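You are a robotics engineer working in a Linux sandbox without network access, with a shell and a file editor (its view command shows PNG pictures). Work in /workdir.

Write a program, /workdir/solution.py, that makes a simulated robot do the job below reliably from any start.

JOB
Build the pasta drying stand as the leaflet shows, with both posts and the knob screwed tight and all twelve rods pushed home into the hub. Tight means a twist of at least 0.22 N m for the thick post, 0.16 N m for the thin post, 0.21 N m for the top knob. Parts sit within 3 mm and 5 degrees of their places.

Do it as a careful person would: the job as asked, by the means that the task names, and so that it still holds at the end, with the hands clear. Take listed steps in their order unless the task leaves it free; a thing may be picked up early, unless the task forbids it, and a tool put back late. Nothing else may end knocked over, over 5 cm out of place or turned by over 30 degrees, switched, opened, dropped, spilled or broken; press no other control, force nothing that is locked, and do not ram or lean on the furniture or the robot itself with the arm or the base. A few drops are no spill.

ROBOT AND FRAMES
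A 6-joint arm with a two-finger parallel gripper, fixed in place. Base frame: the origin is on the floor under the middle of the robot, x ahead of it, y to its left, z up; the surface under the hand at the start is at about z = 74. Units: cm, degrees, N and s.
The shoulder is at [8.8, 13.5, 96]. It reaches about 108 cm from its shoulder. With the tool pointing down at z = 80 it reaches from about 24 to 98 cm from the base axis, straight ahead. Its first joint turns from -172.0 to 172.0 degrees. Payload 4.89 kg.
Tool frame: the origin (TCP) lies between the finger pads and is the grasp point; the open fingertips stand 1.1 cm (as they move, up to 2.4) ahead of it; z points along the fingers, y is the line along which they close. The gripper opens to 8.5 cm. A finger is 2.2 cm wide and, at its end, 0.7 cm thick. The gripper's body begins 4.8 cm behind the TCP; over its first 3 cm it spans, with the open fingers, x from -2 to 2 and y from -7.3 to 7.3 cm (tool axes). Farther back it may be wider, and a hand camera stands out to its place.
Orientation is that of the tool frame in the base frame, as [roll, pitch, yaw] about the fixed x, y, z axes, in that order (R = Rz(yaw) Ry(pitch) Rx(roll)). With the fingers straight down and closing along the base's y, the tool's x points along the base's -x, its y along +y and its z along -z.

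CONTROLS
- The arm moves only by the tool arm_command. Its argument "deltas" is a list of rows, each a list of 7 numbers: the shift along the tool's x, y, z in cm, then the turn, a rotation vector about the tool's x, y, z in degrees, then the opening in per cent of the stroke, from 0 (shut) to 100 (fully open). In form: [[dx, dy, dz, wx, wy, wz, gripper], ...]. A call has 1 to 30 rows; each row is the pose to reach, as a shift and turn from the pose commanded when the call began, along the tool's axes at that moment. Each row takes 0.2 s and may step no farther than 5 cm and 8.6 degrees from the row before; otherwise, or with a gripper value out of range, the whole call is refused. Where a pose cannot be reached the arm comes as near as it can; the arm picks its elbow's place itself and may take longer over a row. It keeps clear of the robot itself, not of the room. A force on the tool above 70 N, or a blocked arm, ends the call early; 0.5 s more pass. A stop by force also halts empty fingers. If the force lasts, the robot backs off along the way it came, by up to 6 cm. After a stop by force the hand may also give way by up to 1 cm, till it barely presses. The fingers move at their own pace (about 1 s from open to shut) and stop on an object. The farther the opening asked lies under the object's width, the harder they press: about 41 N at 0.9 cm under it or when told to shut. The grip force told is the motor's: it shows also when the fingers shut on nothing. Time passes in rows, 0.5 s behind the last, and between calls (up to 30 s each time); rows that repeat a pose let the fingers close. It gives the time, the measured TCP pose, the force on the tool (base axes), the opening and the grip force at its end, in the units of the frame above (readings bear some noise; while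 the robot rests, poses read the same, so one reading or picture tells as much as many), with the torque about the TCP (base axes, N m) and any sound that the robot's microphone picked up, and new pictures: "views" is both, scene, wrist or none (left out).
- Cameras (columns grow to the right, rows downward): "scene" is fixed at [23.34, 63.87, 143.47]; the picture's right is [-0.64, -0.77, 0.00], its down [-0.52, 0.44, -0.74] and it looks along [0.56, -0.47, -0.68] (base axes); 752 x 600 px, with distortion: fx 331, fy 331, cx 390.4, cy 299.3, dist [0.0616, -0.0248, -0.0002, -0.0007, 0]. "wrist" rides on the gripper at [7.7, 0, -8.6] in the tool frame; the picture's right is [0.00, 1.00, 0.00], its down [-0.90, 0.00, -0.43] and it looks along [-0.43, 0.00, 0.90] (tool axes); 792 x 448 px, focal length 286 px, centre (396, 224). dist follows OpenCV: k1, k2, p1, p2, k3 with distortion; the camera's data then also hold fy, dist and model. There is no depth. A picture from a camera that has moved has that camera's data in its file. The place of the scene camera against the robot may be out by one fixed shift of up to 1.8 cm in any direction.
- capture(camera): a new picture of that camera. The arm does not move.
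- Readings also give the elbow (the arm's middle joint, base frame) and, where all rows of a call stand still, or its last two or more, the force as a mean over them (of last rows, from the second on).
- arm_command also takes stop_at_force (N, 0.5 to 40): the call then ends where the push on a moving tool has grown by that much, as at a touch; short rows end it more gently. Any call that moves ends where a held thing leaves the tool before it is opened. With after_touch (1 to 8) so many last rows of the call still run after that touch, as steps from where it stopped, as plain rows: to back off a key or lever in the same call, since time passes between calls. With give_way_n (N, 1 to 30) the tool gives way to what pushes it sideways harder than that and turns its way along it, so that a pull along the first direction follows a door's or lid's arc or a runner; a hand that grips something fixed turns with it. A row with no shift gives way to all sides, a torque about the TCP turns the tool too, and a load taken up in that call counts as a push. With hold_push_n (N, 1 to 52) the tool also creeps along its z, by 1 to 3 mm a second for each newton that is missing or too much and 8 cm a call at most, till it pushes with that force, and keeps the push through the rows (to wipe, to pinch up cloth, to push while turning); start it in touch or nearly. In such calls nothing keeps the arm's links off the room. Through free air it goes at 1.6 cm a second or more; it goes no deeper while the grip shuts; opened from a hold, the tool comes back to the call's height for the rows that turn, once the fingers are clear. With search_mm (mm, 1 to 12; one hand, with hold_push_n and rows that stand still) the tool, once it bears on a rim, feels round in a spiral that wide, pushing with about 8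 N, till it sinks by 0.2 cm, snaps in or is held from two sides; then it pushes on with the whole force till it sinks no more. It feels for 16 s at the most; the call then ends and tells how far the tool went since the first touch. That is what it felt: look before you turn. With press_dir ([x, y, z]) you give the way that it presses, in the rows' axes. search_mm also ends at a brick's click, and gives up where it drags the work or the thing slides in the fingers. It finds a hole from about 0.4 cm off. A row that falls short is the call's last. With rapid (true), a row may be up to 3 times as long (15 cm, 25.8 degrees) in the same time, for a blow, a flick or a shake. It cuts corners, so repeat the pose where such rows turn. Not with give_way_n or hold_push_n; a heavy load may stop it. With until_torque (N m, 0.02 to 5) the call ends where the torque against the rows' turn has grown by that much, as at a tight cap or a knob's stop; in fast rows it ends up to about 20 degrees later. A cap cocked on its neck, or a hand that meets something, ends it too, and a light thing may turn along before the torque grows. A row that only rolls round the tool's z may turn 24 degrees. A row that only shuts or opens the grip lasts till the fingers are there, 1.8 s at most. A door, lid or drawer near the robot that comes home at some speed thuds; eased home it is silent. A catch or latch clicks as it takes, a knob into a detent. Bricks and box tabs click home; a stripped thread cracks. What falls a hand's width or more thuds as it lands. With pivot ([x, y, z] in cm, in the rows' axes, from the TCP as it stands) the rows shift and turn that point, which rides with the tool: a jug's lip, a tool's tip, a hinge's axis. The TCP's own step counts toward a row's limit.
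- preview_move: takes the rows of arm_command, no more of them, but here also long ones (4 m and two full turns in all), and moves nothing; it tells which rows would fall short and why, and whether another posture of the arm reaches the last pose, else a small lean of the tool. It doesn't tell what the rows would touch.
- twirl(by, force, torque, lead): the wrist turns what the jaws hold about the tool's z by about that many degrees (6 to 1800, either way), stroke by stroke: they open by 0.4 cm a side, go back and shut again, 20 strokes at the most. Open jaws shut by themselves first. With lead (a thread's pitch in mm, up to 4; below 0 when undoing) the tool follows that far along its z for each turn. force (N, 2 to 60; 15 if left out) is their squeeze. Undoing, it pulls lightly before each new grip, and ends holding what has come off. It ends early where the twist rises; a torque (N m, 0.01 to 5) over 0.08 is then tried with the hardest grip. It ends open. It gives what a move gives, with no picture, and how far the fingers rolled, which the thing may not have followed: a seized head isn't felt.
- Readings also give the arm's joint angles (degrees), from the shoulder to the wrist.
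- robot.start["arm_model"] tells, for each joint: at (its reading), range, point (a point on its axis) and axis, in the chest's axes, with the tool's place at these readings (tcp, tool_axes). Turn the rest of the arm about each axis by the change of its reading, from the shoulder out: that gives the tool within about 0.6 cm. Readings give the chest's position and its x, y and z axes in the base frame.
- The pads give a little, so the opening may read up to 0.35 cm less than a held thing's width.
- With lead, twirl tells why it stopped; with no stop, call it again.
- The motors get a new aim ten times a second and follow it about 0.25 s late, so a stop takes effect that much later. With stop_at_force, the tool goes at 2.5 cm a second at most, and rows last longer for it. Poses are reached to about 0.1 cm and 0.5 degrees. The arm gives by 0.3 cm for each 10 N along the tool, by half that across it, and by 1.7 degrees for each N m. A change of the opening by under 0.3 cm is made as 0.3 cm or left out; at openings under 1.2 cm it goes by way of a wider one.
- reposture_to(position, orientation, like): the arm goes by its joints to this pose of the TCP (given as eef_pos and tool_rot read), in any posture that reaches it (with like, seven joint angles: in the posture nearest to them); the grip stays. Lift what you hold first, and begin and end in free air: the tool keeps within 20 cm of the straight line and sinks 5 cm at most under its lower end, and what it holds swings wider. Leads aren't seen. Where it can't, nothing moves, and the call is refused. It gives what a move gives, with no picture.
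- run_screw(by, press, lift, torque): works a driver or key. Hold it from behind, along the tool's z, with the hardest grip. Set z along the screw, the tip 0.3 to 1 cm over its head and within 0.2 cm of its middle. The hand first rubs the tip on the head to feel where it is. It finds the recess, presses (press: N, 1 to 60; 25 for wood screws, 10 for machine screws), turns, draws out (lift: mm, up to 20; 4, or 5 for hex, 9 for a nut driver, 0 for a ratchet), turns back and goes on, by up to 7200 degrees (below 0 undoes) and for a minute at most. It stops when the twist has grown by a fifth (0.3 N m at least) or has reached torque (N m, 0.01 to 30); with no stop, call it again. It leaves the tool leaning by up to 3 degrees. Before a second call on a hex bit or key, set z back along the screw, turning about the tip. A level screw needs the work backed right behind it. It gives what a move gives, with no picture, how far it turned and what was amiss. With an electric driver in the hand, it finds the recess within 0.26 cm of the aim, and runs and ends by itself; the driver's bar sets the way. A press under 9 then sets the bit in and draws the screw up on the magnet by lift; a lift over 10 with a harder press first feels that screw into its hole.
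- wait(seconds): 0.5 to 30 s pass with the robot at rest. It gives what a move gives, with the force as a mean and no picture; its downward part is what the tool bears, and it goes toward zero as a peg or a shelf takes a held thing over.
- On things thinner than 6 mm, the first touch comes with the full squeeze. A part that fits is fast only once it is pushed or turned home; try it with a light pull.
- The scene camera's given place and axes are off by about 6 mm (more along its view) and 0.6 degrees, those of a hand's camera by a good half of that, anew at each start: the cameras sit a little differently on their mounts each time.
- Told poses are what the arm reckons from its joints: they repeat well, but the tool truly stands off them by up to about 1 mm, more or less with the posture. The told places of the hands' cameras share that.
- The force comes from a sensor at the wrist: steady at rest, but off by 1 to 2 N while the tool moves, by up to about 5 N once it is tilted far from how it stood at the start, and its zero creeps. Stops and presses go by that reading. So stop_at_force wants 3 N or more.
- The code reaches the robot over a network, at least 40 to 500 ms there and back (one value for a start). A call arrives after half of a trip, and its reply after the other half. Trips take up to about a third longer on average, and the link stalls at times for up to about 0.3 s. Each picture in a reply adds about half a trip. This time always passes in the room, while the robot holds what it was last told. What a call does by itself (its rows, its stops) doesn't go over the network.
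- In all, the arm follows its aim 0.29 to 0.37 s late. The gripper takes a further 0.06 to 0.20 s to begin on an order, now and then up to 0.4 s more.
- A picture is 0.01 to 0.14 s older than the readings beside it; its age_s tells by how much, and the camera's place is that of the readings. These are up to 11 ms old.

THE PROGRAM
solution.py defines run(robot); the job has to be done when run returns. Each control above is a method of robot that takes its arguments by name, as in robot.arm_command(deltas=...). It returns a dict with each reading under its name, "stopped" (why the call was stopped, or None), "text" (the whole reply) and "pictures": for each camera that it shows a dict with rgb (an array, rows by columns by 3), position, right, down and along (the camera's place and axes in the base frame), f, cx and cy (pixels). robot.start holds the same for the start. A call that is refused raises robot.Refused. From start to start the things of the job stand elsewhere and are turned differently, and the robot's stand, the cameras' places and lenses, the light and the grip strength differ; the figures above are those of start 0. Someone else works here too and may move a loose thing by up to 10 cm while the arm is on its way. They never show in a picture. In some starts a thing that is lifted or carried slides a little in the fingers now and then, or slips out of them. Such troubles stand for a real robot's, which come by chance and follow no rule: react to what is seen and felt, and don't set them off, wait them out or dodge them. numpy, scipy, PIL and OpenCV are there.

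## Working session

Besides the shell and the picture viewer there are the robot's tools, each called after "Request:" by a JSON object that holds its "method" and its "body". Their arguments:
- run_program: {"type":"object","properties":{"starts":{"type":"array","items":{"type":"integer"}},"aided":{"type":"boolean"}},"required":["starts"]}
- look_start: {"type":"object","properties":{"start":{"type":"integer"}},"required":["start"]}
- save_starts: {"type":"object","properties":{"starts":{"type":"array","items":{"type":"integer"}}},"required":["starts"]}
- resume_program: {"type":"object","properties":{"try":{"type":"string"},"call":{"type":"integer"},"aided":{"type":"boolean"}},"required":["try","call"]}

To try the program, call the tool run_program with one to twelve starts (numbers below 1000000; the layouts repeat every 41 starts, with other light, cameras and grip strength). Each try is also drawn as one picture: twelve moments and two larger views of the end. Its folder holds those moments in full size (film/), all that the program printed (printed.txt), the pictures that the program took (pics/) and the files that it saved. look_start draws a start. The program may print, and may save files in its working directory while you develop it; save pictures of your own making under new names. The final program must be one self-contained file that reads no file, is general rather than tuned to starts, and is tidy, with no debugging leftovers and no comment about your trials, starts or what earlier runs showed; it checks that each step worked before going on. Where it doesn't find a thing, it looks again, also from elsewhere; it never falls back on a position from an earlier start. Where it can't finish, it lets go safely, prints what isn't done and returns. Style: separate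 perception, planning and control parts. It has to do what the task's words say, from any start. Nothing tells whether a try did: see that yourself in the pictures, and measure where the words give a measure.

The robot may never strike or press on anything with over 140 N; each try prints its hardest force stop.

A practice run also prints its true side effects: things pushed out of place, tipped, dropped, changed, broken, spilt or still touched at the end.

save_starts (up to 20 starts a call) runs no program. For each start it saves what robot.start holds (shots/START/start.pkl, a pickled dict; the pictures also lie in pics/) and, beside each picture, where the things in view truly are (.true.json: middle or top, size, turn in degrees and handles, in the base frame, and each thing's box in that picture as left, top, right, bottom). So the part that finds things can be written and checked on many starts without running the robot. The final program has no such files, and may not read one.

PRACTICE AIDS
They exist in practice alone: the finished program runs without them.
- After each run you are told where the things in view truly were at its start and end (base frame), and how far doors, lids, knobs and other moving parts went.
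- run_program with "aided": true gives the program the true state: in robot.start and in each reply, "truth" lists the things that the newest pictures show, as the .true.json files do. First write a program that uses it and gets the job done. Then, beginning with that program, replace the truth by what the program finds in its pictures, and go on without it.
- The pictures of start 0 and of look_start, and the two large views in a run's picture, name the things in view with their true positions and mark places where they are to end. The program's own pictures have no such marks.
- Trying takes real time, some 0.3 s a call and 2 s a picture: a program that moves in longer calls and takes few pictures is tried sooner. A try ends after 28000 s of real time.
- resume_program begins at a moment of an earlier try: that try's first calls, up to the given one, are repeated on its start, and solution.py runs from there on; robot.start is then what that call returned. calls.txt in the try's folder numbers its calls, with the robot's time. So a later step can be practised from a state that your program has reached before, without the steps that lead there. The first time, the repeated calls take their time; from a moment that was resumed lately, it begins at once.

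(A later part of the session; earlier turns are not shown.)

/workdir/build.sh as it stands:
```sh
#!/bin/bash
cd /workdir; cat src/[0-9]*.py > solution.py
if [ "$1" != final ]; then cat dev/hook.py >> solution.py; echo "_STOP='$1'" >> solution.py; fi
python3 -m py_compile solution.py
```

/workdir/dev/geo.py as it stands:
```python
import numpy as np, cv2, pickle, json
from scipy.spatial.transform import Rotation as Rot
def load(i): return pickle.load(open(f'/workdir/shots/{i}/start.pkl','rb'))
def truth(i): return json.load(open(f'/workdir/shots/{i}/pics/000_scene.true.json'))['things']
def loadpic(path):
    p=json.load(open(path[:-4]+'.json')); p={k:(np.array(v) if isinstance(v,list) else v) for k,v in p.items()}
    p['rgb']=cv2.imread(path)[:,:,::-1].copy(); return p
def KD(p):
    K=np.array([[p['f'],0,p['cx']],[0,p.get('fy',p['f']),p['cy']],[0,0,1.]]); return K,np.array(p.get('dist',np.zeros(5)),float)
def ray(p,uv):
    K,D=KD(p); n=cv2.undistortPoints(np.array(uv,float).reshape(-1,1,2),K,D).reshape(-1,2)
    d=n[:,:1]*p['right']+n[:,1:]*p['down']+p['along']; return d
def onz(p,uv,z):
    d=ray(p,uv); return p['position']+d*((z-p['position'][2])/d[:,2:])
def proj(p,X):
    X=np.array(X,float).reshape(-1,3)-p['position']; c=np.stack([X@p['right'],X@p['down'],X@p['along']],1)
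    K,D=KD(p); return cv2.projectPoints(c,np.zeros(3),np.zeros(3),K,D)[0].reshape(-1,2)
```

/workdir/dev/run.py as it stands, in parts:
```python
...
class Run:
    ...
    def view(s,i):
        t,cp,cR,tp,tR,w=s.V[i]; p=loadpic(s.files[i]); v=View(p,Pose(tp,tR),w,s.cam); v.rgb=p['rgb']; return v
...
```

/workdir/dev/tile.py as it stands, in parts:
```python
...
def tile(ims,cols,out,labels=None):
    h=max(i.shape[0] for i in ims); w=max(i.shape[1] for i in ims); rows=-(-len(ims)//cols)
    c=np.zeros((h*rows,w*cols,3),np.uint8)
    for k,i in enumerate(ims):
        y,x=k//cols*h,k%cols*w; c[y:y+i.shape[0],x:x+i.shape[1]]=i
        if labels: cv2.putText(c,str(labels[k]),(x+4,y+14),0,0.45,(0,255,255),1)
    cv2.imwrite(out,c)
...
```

```bash
cd /workdir; for s in 7 9 10 14 18 5 12 23; do echo "=== $s"; grep -E '^(## |!! |Trying|Not fin)' runs/039_start$s/log.txt | cut -c1-220 | tail -22; done; cat dev/drop.py; cat dev/hook.py
```

```text
=== 7
## drop flour dish [0.03,-0.1,8.86] [0.,0.,1.]
!! put_on practice drop of the flour dish
## found flour dish [0.31,0.98,5.51] [0.1,0.28,0.96] cpu 1
## drop thick post [-0.04,-0.03,12.16] [0.,-0.,1.]
!! put_on practice drop of the thick post
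## drop thin post [-0.63,-2.35,20.94] [0.,0.,1.]
!! put_on practice drop of the thin post
## found thin post [-2.49,-8.92,5.11] [-0.24,-0.85,-0.47] cpu 1
## drop rod hub [-0.36,-10.71,29.76] [-0.01,-0.01,1.]
!! put_on practice drop of the rod hub
!! seek the rod hub was not found
!! recover the rod hub was not found
=== 9
## drop flour dish [-0.05,0.,8.72] [-0.,0.,1.]
!! put_on practice drop of the flour dish
## found flour dish [-0.83,-0.53,5.46] [-0.25,-0.16,0.95] cpu 1
## drop thick post [-0.04,0.02,12.1] [-0.,0.,1.]
!! put_on practice drop of the thick post
## drop thin post [-0.01,0.06,18.8] [-0.,-0.,1.]
!! put_on practice drop of the thin post
## found rod hub [-17.04,-29.44,1.21] [0.,-0.,1.] cpu 1
!! take the rod hub is not between the fingers
!! put_on the rod hub is not between the fingers
## drop rod hub [-0.43,-5.3,30.65] [0.,0.,1.]
!! put_on practice drop of the rod hub
!! seek the rod hub was not found
!! recover the rod hub was not found
=== 10
## drop thick post [-0.75,-1.25,13.67] [0.06,0.04,1.]
!! put_on practice drop of the thick post
## found thick post [-0.85,-25.01,1.8] [0.49,0.87,0.] cpu 2
## drop thin post [0.05,0.07,20.88] [0.,-0.,1.]
!! put_on practice drop of the thin post
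## drop rod hub [-0.74,-10.29,29.65] [-0.,0.,1.]
!! put_on practice drop of the rod hub
## found rod hub [-2.06,-19.03,2.54] [-0.04,-0.03,1.] cpu 1
!! take the rod hub is not in the hand
!! put_on the rod hub is not in the hand
## found rod hub [-2.05,-19.06,2.46] [-0.02,0.02,1.] cpu 1
!! take the rod hub is not in the hand
!! put_on the rod hub is not in the hand
## found rod hub [-2.04,-19.05,2.46] [0.,0.04,1.] cpu 1
!! take the rod hub is not in the hand
!! put_on the rod hub is not in the hand
## found rod hub [-2.06,-19.07,2.45] [-0.01,0.03,1.] cpu 1
!! take the rod hub is not in the hand
!! put_on the rod hub is not in the hand
## found rod hub [-2.12,-19.12,2.46] [-0.02,0.02,1.] cpu 1
!! take the rod hub is not in the hand
!! put_on the rod hub is not in the hand
=== 14
!! put_on practice drop of the thick post
## drop thin post [-2.78,-7.63,18.2] [0.,-0.,1.]
!! put_on practice drop of the thin post
## found thin post [-6.53,-14.25,1.4] [-0.18,-0.98,-0.] cpu 1
## drop rod hub [0.04,-10.29,29.87] [0.,-0.,1.]
!! put_on practice drop of the rod hub
## found rod hub [1.74,-18.8,2.78] [0.,-0.,1.] cpu 1
## found rod hub [1.79,-18.86,2.45] [-0.03,0.01,1.] cpu 1
!! take the rod hub is not between the fingers
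!! put_on the rod hub is not between the fingers
!! take the rod hub is not in the hand
!! put_on the rod hub is not in the hand
## found rod hub [2.44,-17.84,2.45] [-0.02,0.02,1.] cpu 1
!! take the rod hub is not in the hand
!! put_on the rod hub is not in the hand
## found rod hub [1.9,-18.78,2.45] [-0.03,0.01,1.] cpu 1
!! take the rod hub is not in the hand
!! put_on the rod hub is not in the hand
## found rod hub [1.91,-18.8,2.43] [-0.04,0.04,1.] cpu 1
## found rod hub [1.89,-18.79,2.46] [-0.03,0.01,1.] cpu 1
!! take the rod hub is not between the fingers
!! put_on the rod hub is not between the fingers
=== 18
## drop thick post [0.03,0.,12.04] [0.,-0.,1.]
!! put_on practice drop of the thick post
## drop thin post [-7.41,-3.95,18.2] [-0.01,0.,1.]
!! put_on practice drop of the thin post
## found thin post [-17.16,-2.82,1.4] [-0.78,-0.62,-0.] cpu 1
## drop rod hub [-1.27,-10.31,29.4] [0.,-0.,1.]
!! put_on practice drop of the rod hub
## found rod hub [-0.37,-17.72,2.46] [-0.01,-0.,1.] cpu 1
!! take the rod hub is not in the hand
!! put_on the rod hub is not in the hand
## found rod hub [-0.37,-17.74,2.45] [-0.02,-0.01,1.] cpu 1
!! take the rod hub is not in the hand
!! put_on the rod hub is not in the hand
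## found rod hub [-0.38,-17.74,2.4] [-0.03,-0.01,1.] cpu 1
!! take the rod hub is not in the hand
!! put_on the rod hub is not in the hand
## found rod hub [0.45,-17.28,2.44] [-0.01,0.01,1.] cpu 1
!! take the rod hub is not in the hand
!! put_on the rod hub is not in the hand
## found rod hub [0.48,-17.26,2.43] [-0.01,0.01,1.] cpu 1
!! take the rod hub is not in the hand
!! put_on the rod hub is not in the hand
=== 5
## drop flour dish [-0.04,0.07,10.78] [0.,-0.,1.]
!! put_on practice drop of the flour dish
## found flour dish [-1.27,-0.52,5.36] [-0.27,-0.09,0.96] cpu 1
## drop thick post [6.07,-2.46,13.01] [-0.08,-0.41,0.91]
!! put_on practice drop of the thick post
## found thick post [-0.69,-3.31,5.34] [-0.74,-0.63,0.23] cpu 2
## drop thin post [0.11,-2.89,21.27] [-0.,0.01,1.]
!! put_on practice drop of the thin post
## found thin post [2.05,-11.03,4.37] [0.33,-0.86,-0.4] cpu 1
## drop rod hub [-0.56,-5.35,30.75] [-0.,0.,1.]
!! put_on practice drop of the rod hub
## found rod hub [1.84,-26.98,1.21] [-0.,0.,1.] cpu 1
## drop brass collar [7.94,6.55,22.93] [0.,0.,1.]
!! put_on practice drop of the brass collar
## found brass collar [5.97,23.35,1.03] [0.12,-0.13,0.98] cpu 1
!! put_on the brass collar is out of reach
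=== 12
## drop flour dish [-0.04,0.04,8.76] [-0.,-0.,1.]
!! put_on practice drop of the flour dish
## drop thick post [-0.51,1.27,13.63] [0.07,-0.02,1.]
!! put_on practice drop of the thick post
!! seek the thick post was not found
!! recover the thick post was not found
=== 23
## drop flour dish [3.22,0.7,10.13] [0.,0.,1.]
!! put_on practice drop of the flour dish
## found flour dish [3.48,2.62,4.61] [0.18,0.14,0.97] cpu 1
## drop thick post [-0.08,-4.38,12.78] [-0.3,0.,0.95]
!! put_on practice drop of the thick post
## found thick post [19.06,8.06,1.8] [0.45,-0.89,-0.] cpu 2
!! put_on a move was stopped: stopped in row 3: the held thing left the tool; the commanded pose is now the measured one
## found thin post [-7.43,-40.24,4.25] [-0.,0.,1.] cpu 1
## drop thin post [0.02,0.07,22.81] [-0.,0.,1.]
!! put_on practice drop of the thin post
## drop rod hub [0.01,0.02,30.66] [0.,-0.,1.]
!! put_on practice drop of the rod hub
## drop brass collar [0.02,-0.,30.02] [0.,0.,1.]
!! put_on practice drop of the brass collar
## drop top knob [6.,-4.36,26.28] [0.,-0.,1.]
!! put_on practice drop of the top knob
## found top knob [14.89,-13.45,1.63] [0.31,-0.95,0.] cpu 1


# ---- practice only: drop parts near the stand
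_rng=np.random.default_rng(int(time.time()*1000)%2**31); _dropped={}
_hover=Builder.hover
def hover(self,target,lead):
    part=target.part; n=len(self.scene.filled); key=(part.name,n)
    if lead is not LIFT and key not in _dropped and part.name in _PARTS and (part is not ROD or n in _ROUNDS):
        _dropped[key]=1; pose=self.placing(target,lead); goal=pose.shifted(lead)
        corners=route(self.arm.aim,goal,self.arm.width,self.scene.solids(),self.load.now); poses=[]
        for a,b in zip([self.arm.aim,*corners],corners): poses+=between(a,b,3.5)
        near=[i for i,p in enumerate(poses) if norm(flat(self.load.now.moved(p).centre-self.scene.foot))<(11 if part is not ROD else 18)]
        i=int(_rng.choice(near)); self.arm.follow(poses[:i+1]); t=self.load.now.moved(self.arm.pose)
        self.arm.grip(self.arm.width+1.2); self.arm.send(np.zeros((5,6))); self.arm.grip(0)
        _log('## drop',part.name,_f(t.centre-self.scene.foot),_f(t.axis)); raise Mishap('practice drop of the '+part.name)
    return _hover(self,target,lead)
Builder.hover=hover
_seek=Builder.seek
def seek(self,*a):
    t0=time.process_time(); t=_seek(self,*a); _log('## found',t.part.name,_f(t.centre-self.scene.foot),_f(t.axis),'cpu %.0f'%(time.process_time()-t0)); return t
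Builder.seek=seek
_fill=Builder.fill
def fill(self,count):
    if count>_LAST: raise Stuck('practice ends')
    return _fill(self,count)
Builder.fill=fill


# ---- development instrumentation
import pickle, time, traceback
def _f(v): return np.array2string(np.asarray(v,float),precision=2,suppress_small=True,separator=',').replace(' ','')
_LOG=open('log.txt','w'); _N=[0]; _T={}
def _log(*a): print(*a,file=_LOG,flush=True)
_send=Arm.send
def _s(self,rows,**o):
    r=_send(self,rows,**o); l=self.reply; _N[0]+=1
    extra=[x for x in l['text'].split('\n') if not x.startswith('stopped') and x.split(':')[0] not in('clock','eef_pos','tool_rot','force','torque','grip_width','grasp_force','joint angles','elbow','chest position','chest axes',"joints allow a turn about the tool's z of",'mean force','stopped','truth') and x]
    who=[f.name for f in traceback.extract_stack()[-6:-1] if f.name not in('follow','w','_s','persist')]
    _log(' c%d t%.0f'%(_N[0],l['clock']),'/'.join(who[-2:]),len(rows),_f(l['eef_pos']),'e',_f(self.pose.p-self.aim.p),'er',_f(turn_vector((self.aim.inverse()@self.pose).R).round(1)),'q7 %.0f'%l['joint angles'][6],'F',_f(l['force']),'Tz',l['torque'][2],'w',l['grip_width'],l['grasp_force'],(l['stopped'] or '')[:48],str(extra)[:260] if extra else '')
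    return r
Arm.send=_s
_look=Arm.look; _V=[]
def _l(self):
    v=_look(self); _V.append((self.reply['clock'],v.told.p,v.told.R,v.tool.p,v.tool.R,self.width)); pickle.dump(_V,open('views.pkl','wb')); _log(' look',len(_V)-1); return v
Arm.look=_l
_fit=fit
def fit(views,thing,slack,solids=(),frame=None,reach=0.8):
    t,s=_fit(views,thing,slack,solids,frame,reach); who=traceback.extract_stack()[-2].name
    if who not in('<listcomp>','<genexpr>','find_parts'): _log('  fit',who,thing.part.name,_f(t.centre),'d',_f(t.centre-thing.centre),'ang %.1f sup %.2f'%(angle(t.axis,thing.axis),s))
    return t,s
def _wrap(name):
    f=getattr(Builder,name)
    def w(self,*a,**k):
        _log('>>',name,*[getattr(x,'name',None) or getattr(getattr(x,'part',None),'name','') for x in a]); t0=time.process_time()
        try: r=f(self,*a,**k)
        except (Mishap,Stuck) as e: _log('!!',name,e); raise
        if name=='survey':
            s=self.scene; _log('cal',_f(self.camera.error),'foot',_f(s.foot),'cpu %.0f'%(time.process_time()-t0)); [_log('   ',t.part.name,_f(t.centre),_f(t.axis)) for t in s.loose if t.part is not ROD]; _log('    rods',len(s.all(ROD)))
            pickle.dump(dict(foot=s.foot,table=(s.table.p,s.table.R),fixed=[(x.pose.p,x.pose.R,x.half,x.round) for x in s.fixed],loose=[(t.part.name,t.base,t.axis) for t in s.loose],error=self.camera.error,tint=self.camera.tint),open('scene.pkl','wb'))
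            if _STOP=='survey': raise Stuck('dev stop %d'%len(s.loose))
        if name=='check_load': _log('  load',_f(self.load.now.base),_f(self.load.now.axis),'agr %.2f %.2f'%(self.load.agreement,held_agreement(a[0],self.load.taken)),'slid %.2f'%self.load.now.apart(self.load.taken))
        if name=='measure_holes': _log('  phase %.2f'%self.scene.phase,_f(self.scene.foot))
        return r
    setattr(Builder,name,w)
for _n in ('survey','seek','take','shift','press_in','put_on','screw','tighten','measure_holes','insert_rod','recover','check_load','inspect','locate_stand','check_rods','put_back','withdraw'): _wrap(_n)
_fm=fit_mounted
def fit_mounted(views,place,solids):
    t,s=_fm(views,place,solids)
    if place.part is ROD: _log('  rodend az %.0f ex %.2f yaw %.1f droop %.1f sup %.2f'%(azimuth(place.axis),(t.at(15)-place.at(15))@place.axis,wrap(azimuth(t.axis)-azimuth(place.axis)),np.degrees(t.axis[2]),s))
    else: _log('  seat',place.part.name,_f(t.base-place.base),'sup %.2f'%s)
    return t,s
_ph=Builder.push_home
def push_home(self,home,out,u):
    r=_ph(self,home,out,u); d=self.arm.pose.p-home.p; _log('  push az %.0f bank %.0f front %.0f'%(azimuth(out),np.degrees(np.arcsin(home.R[2,1])),home.R[:,0]@out),r,_f([d@out,d@np.cross(Z,out),d[2]])); return r
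Builder.push_home=push_home
_fl=fit_loose
def fit_loose(view,guess,solids):
    t,s=_fl(view,guess,solids); _log('  loose',traceback.extract_stack()[-2].name,guess.part.name,_f(t.centre),'d',_f(t.centre-guess.centre),'ang %.1f sup %.2f agr %.2f'%(angle(t.axis,guess.axis),s,agreement(view,t,solids))); return t,s
_ho=hole_offset
def hole_offset(*a):
    r=_ho(*a); _log('  hole',r if r is None else '%.2f'%r); return r
_run=run
def run(robot):
    try: _run(robot)
    except Exception: _log(traceback.format_exc()); print(traceback.format_exc()[-600:])
    pickle.dump(_V,open('views.pkl','wb')); _log('cpu',time.process_time())
```

View /workdir/start0/pics/000_scene.png

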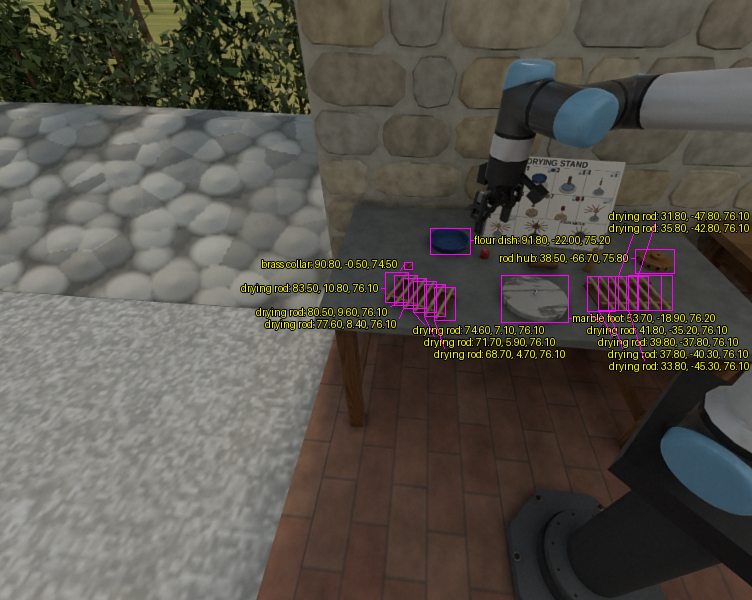

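```bash
cd /workdir; cat dev/tile.py; cat dev/lib.py | head -60; cat dev/run.py; for s in 7 9 10 5; do ls runs/039_start$s/pics | tail -3; grep -n -E '^( look|## |>> seek)' runs/039_start$s/log.txt | tail -24 | tr '\n' ' '; echo; done
```

```text
import sys,cv2,numpy as np
def tile(ims,cols,out,labels=None):
    h=max(i.shape[0] for i in ims); w=max(i.shape[1] for i in ims); rows=-(-len(ims)//cols)
    c=np.zeros((h*rows,w*cols,3),np.uint8)
    for k,i in enumerate(ims):
        y,x=k//cols*h,k%cols*w; c[y:y+i.shape[0],x:x+i.shape[1]]=i
        if labels: cv2.putText(c,str(labels[k]),(x+4,y+14),0,0.45,(0,255,255),1)
    cv2.imwrite(out,c)
if __name__=='__main__':
    # out cols scale crop(x0,y0,x1,y1|-) files
    out,cols,s,crop=sys.argv[1],int(sys.argv[2]),float(sys.argv[3]),sys.argv[4]; ims=[]
    for f in sys.argv[5:]:
        i=cv2.imread(f)
        if crop!='-':
            x0,y0,x1,y1=map(int,crop.split(',')); i=i[y0:y1,x0:x1]
        ims.append(cv2.resize(i,None,fx=s,fy=s,interpolation=cv2.INTER_CUBIC if s>1 else cv2.INTER_AREA))
    tile(ims,cols,out,[f.split('/')[-1][:-4] for f in sys.argv[5:]])
import glob,json,pickle,sys,time,os
sys.path.insert(0,'/workdir/dev')
for _f in sorted(glob.glob('/workdir/src/[0-9]*.py')): exec(compile(open(_f).read(),_f,'exec'))
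from geo import loadpic
from tile import tile
np.set_printoptions(precision=2,suppress=True,linewidth=160)
_a=unit(np.array([-0.4323,0,0.9018])); CAMT=Pose(np.array([7.7,0,-8.6]),np.stack([Y,np.cross(_a,Y),_a],1))
def mkview(f,cam,w=8.5):
    p=loadpic(f); told=Pose(p['position'],np.column_stack([p[k] for k in('right','down','along')]))
    v=View(p,told@CAMT.inverse(),w,cam); v.rgb=p['rgb']; return v
def draw(v,things,solids=(),box_=None,s=1,reach=0.15):
    im=cv2.resize(v.rgb[...,::-1],None,fx=s,fy=s,interpolation=cv2.INTER_CUBIC)
    for t in things:
        e=find_edges(v,t,reach,solids); near=(abs(e.offsets)<np.maximum(1.2,0.09*norm(e.slopes,axis=1)))&(e.weights>0.25)
        for u,k in zip(v.project(e.points),near):
            x,y=((u+.5)*s).astype(int); im[y:y+1+(s>1),x:x+1+(s>1)]=(0,255,0) if k else (255,0,255)
    if box_ is not None:
        x0,y0,x1,y1=[int(c*s) for c in box_]; im=im[max(y0,0):y1,max(x0,0):x1]
    return im
def crop(v,t,half=100,s=2,things=None,solids=()):
    c=np.clip(v.project(t.centre),half,v.size-half); return draw(v,things or [t],solids,(*(c-half),*(c+half)),s)
from lib import *
class Run:
    def __init__(s,d):
        s.d=d if d.startswith('/') else '/workdir/'+d; s.sc=pickle.load(open(s.d+'/scene.pkl','rb')); s.V=pickle.load(open(s.d+'/views.pkl','rb'))
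        s.files=sorted(glob.glob(s.d+'/pics/*_wrist.png'),key=lambda f:int(os.path.basename(f).split('_')[0]))[1:]
        s.cam=Camera(); s.cam.error=s.sc['error']; s.cam.tint=s.sc['tint']
    def view(s,i):
        t,cp,cR,tp,tR,w=s.V[i]; p=loadpic(s.files[i]); v=View(p,Pose(tp,tR),w,s.cam); v.rgb=p['rgb']; return v
    def scene(s):
        sc=Scene(); sc.table=Pose(*s.sc['table']); sc.fixed=[Solid(Pose(p,R),h,r) for p,R,h,r in s.sc['fixed']]; sc.foot=s.sc['foot']
        if not sc.fixed[1].round: sc.fixed.insert(1,BODY[1])
        P={p.name:p for p in (*STACK,ROD)}
        for n,b,a in s.sc['loose']: sc.add(Thing(P[n],b,a))
        return sc
302_wrist.png
305_wrist.json
305_wrist.png
279: look 47 284: look 48 334: look 49 336: look 50 344: look 51 349: look 52 353: look 53 361:## drop rod hub [-0.36,-10.71,29.76] [-0.01,-0.01,1.] 366:>> seek rod hub  369: look 54 371: look 55 373: look 56 375: look 57 377: look 58 379: look 59 381: look 60 383: look 61 385: look 62 387: look 63 389: look 64 391: look 65 393: look 66 395: look 67 398: look 68 
282_wrist.png
284_wrist.json
284_wrist.png
297: look 46 298:## found rod hub [-17.04,-29.44,1.21] [0.,-0.,1.] cpu 1 306: look 47 311: look 48 315: look 49 323:## drop rod hub [-0.43,-5.3,30.65] [0.,0.,1.] 331: look 50 333: look 51 338:>> seek rod hub  340: look 52 342: look 53 344: look 54 346: look 55 348: look 56 350: look 57 352: look 58 354: look 59 356: look 60 358: look 61 360: look 62 362: look 63 364: look 64 366: look 65 368: look 66 
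361_wrist.png
363_wrist.json
363_wrist.png
423:>> seek rod hub  426: look 63 428: look 64 430: look 65 431:## found rod hub [-2.04,-19.05,2.46] [0.,0.04,1.] cpu 1 435: look 66 440: look 67 444: look 68 452:>> seek rod hub  455: look 69 457: look 70 459: look 71 460:## found rod hub [-2.06,-19.07,2.45] [-0.01,0.03,1.] cpu 1 464: look 72 469: look 73 473: look 74 481:>> seek rod hub  484: look 75 486: look 76 488: look 77 489:## found rod hub [-2.12,-19.12,2.46] [-0.02,0.02,1.] cpu 1 493: look 78 498: look 79 502: look 80 
391_wrist.png
394_wrist.json
394_wrist.png
438: look 64 446:## drop rod hub [-0.56,-5.35,30.75] [-0.,0.,1.] 451:>> seek rod hub  454: look 65 456: look 66 458: look 67 459:## found rod hub [1.84,-26.98,1.21] [-0.,0.,1.] cpu 1 463: look 68 468: look 69 472: look 70 477: look 71 489: look 72 491: look 73 499: look 74 504: look 75 508: look 76 516:## drop brass collar [7.94,6.55,22.93] [0.,0.,1.] 524: look 77 526: look 78 531:>> seek brass collar  533: look 79 535: look 80 537: look 81 538:## found brass collar [5.97,23.35,1.03] [0.12,-0.13,0.98] cpu 1 
```

```bash
cd /workdir/dev; cat > v1.py <<'E'
from run import *
ims=[]
for d,ids in (('runs/039_start7',(54,55)),('runs/039_start9',(52,53)),('runs/039_start10',(63,67)),('runs/039_start5',(79,80))):
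    r=Run(d)
    for i in ids:
        ims.append(cv2.resize(r.view(i).rgb[...,::-1],None,fx=.8,fy=.8,interpolation=cv2.INTER_AREA))
tile(ims,2,'/tmp/a.png')
E
python3 v1.py
```

```text
(no output)
```

View /tmp/a.png

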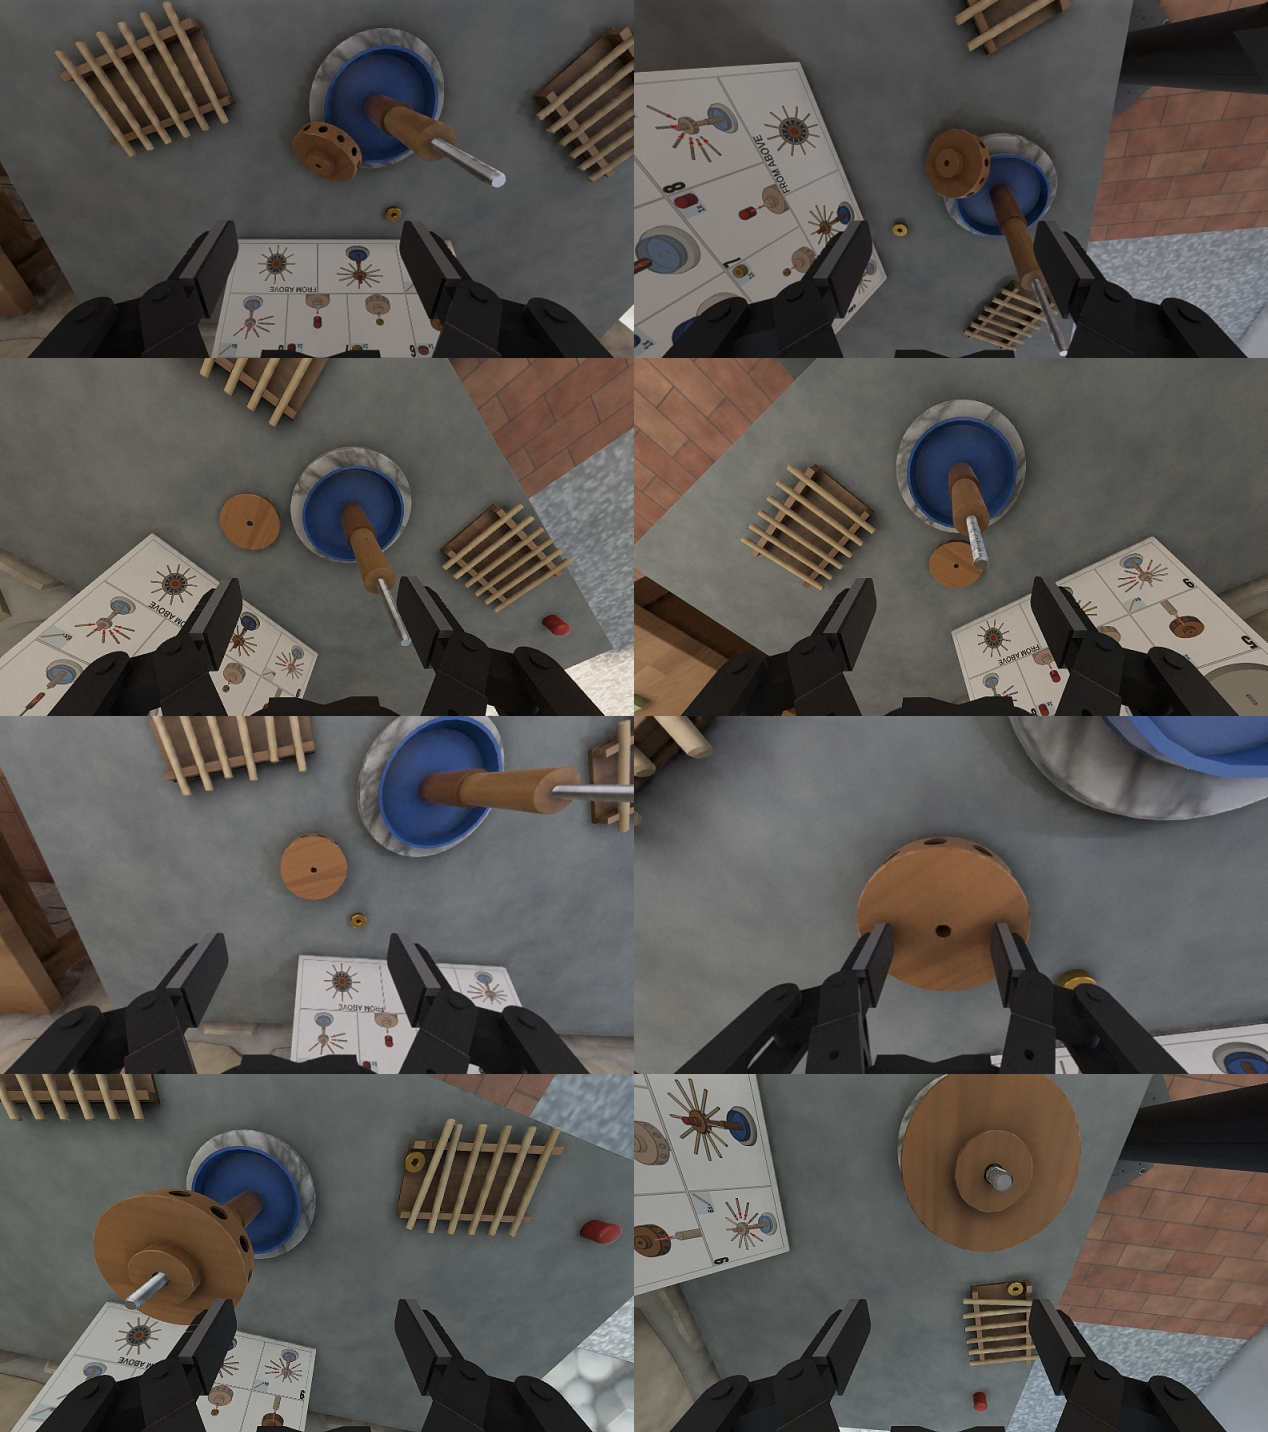

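```bash
cd /workdir; ./build.sh all
```

```text
(no output)
```

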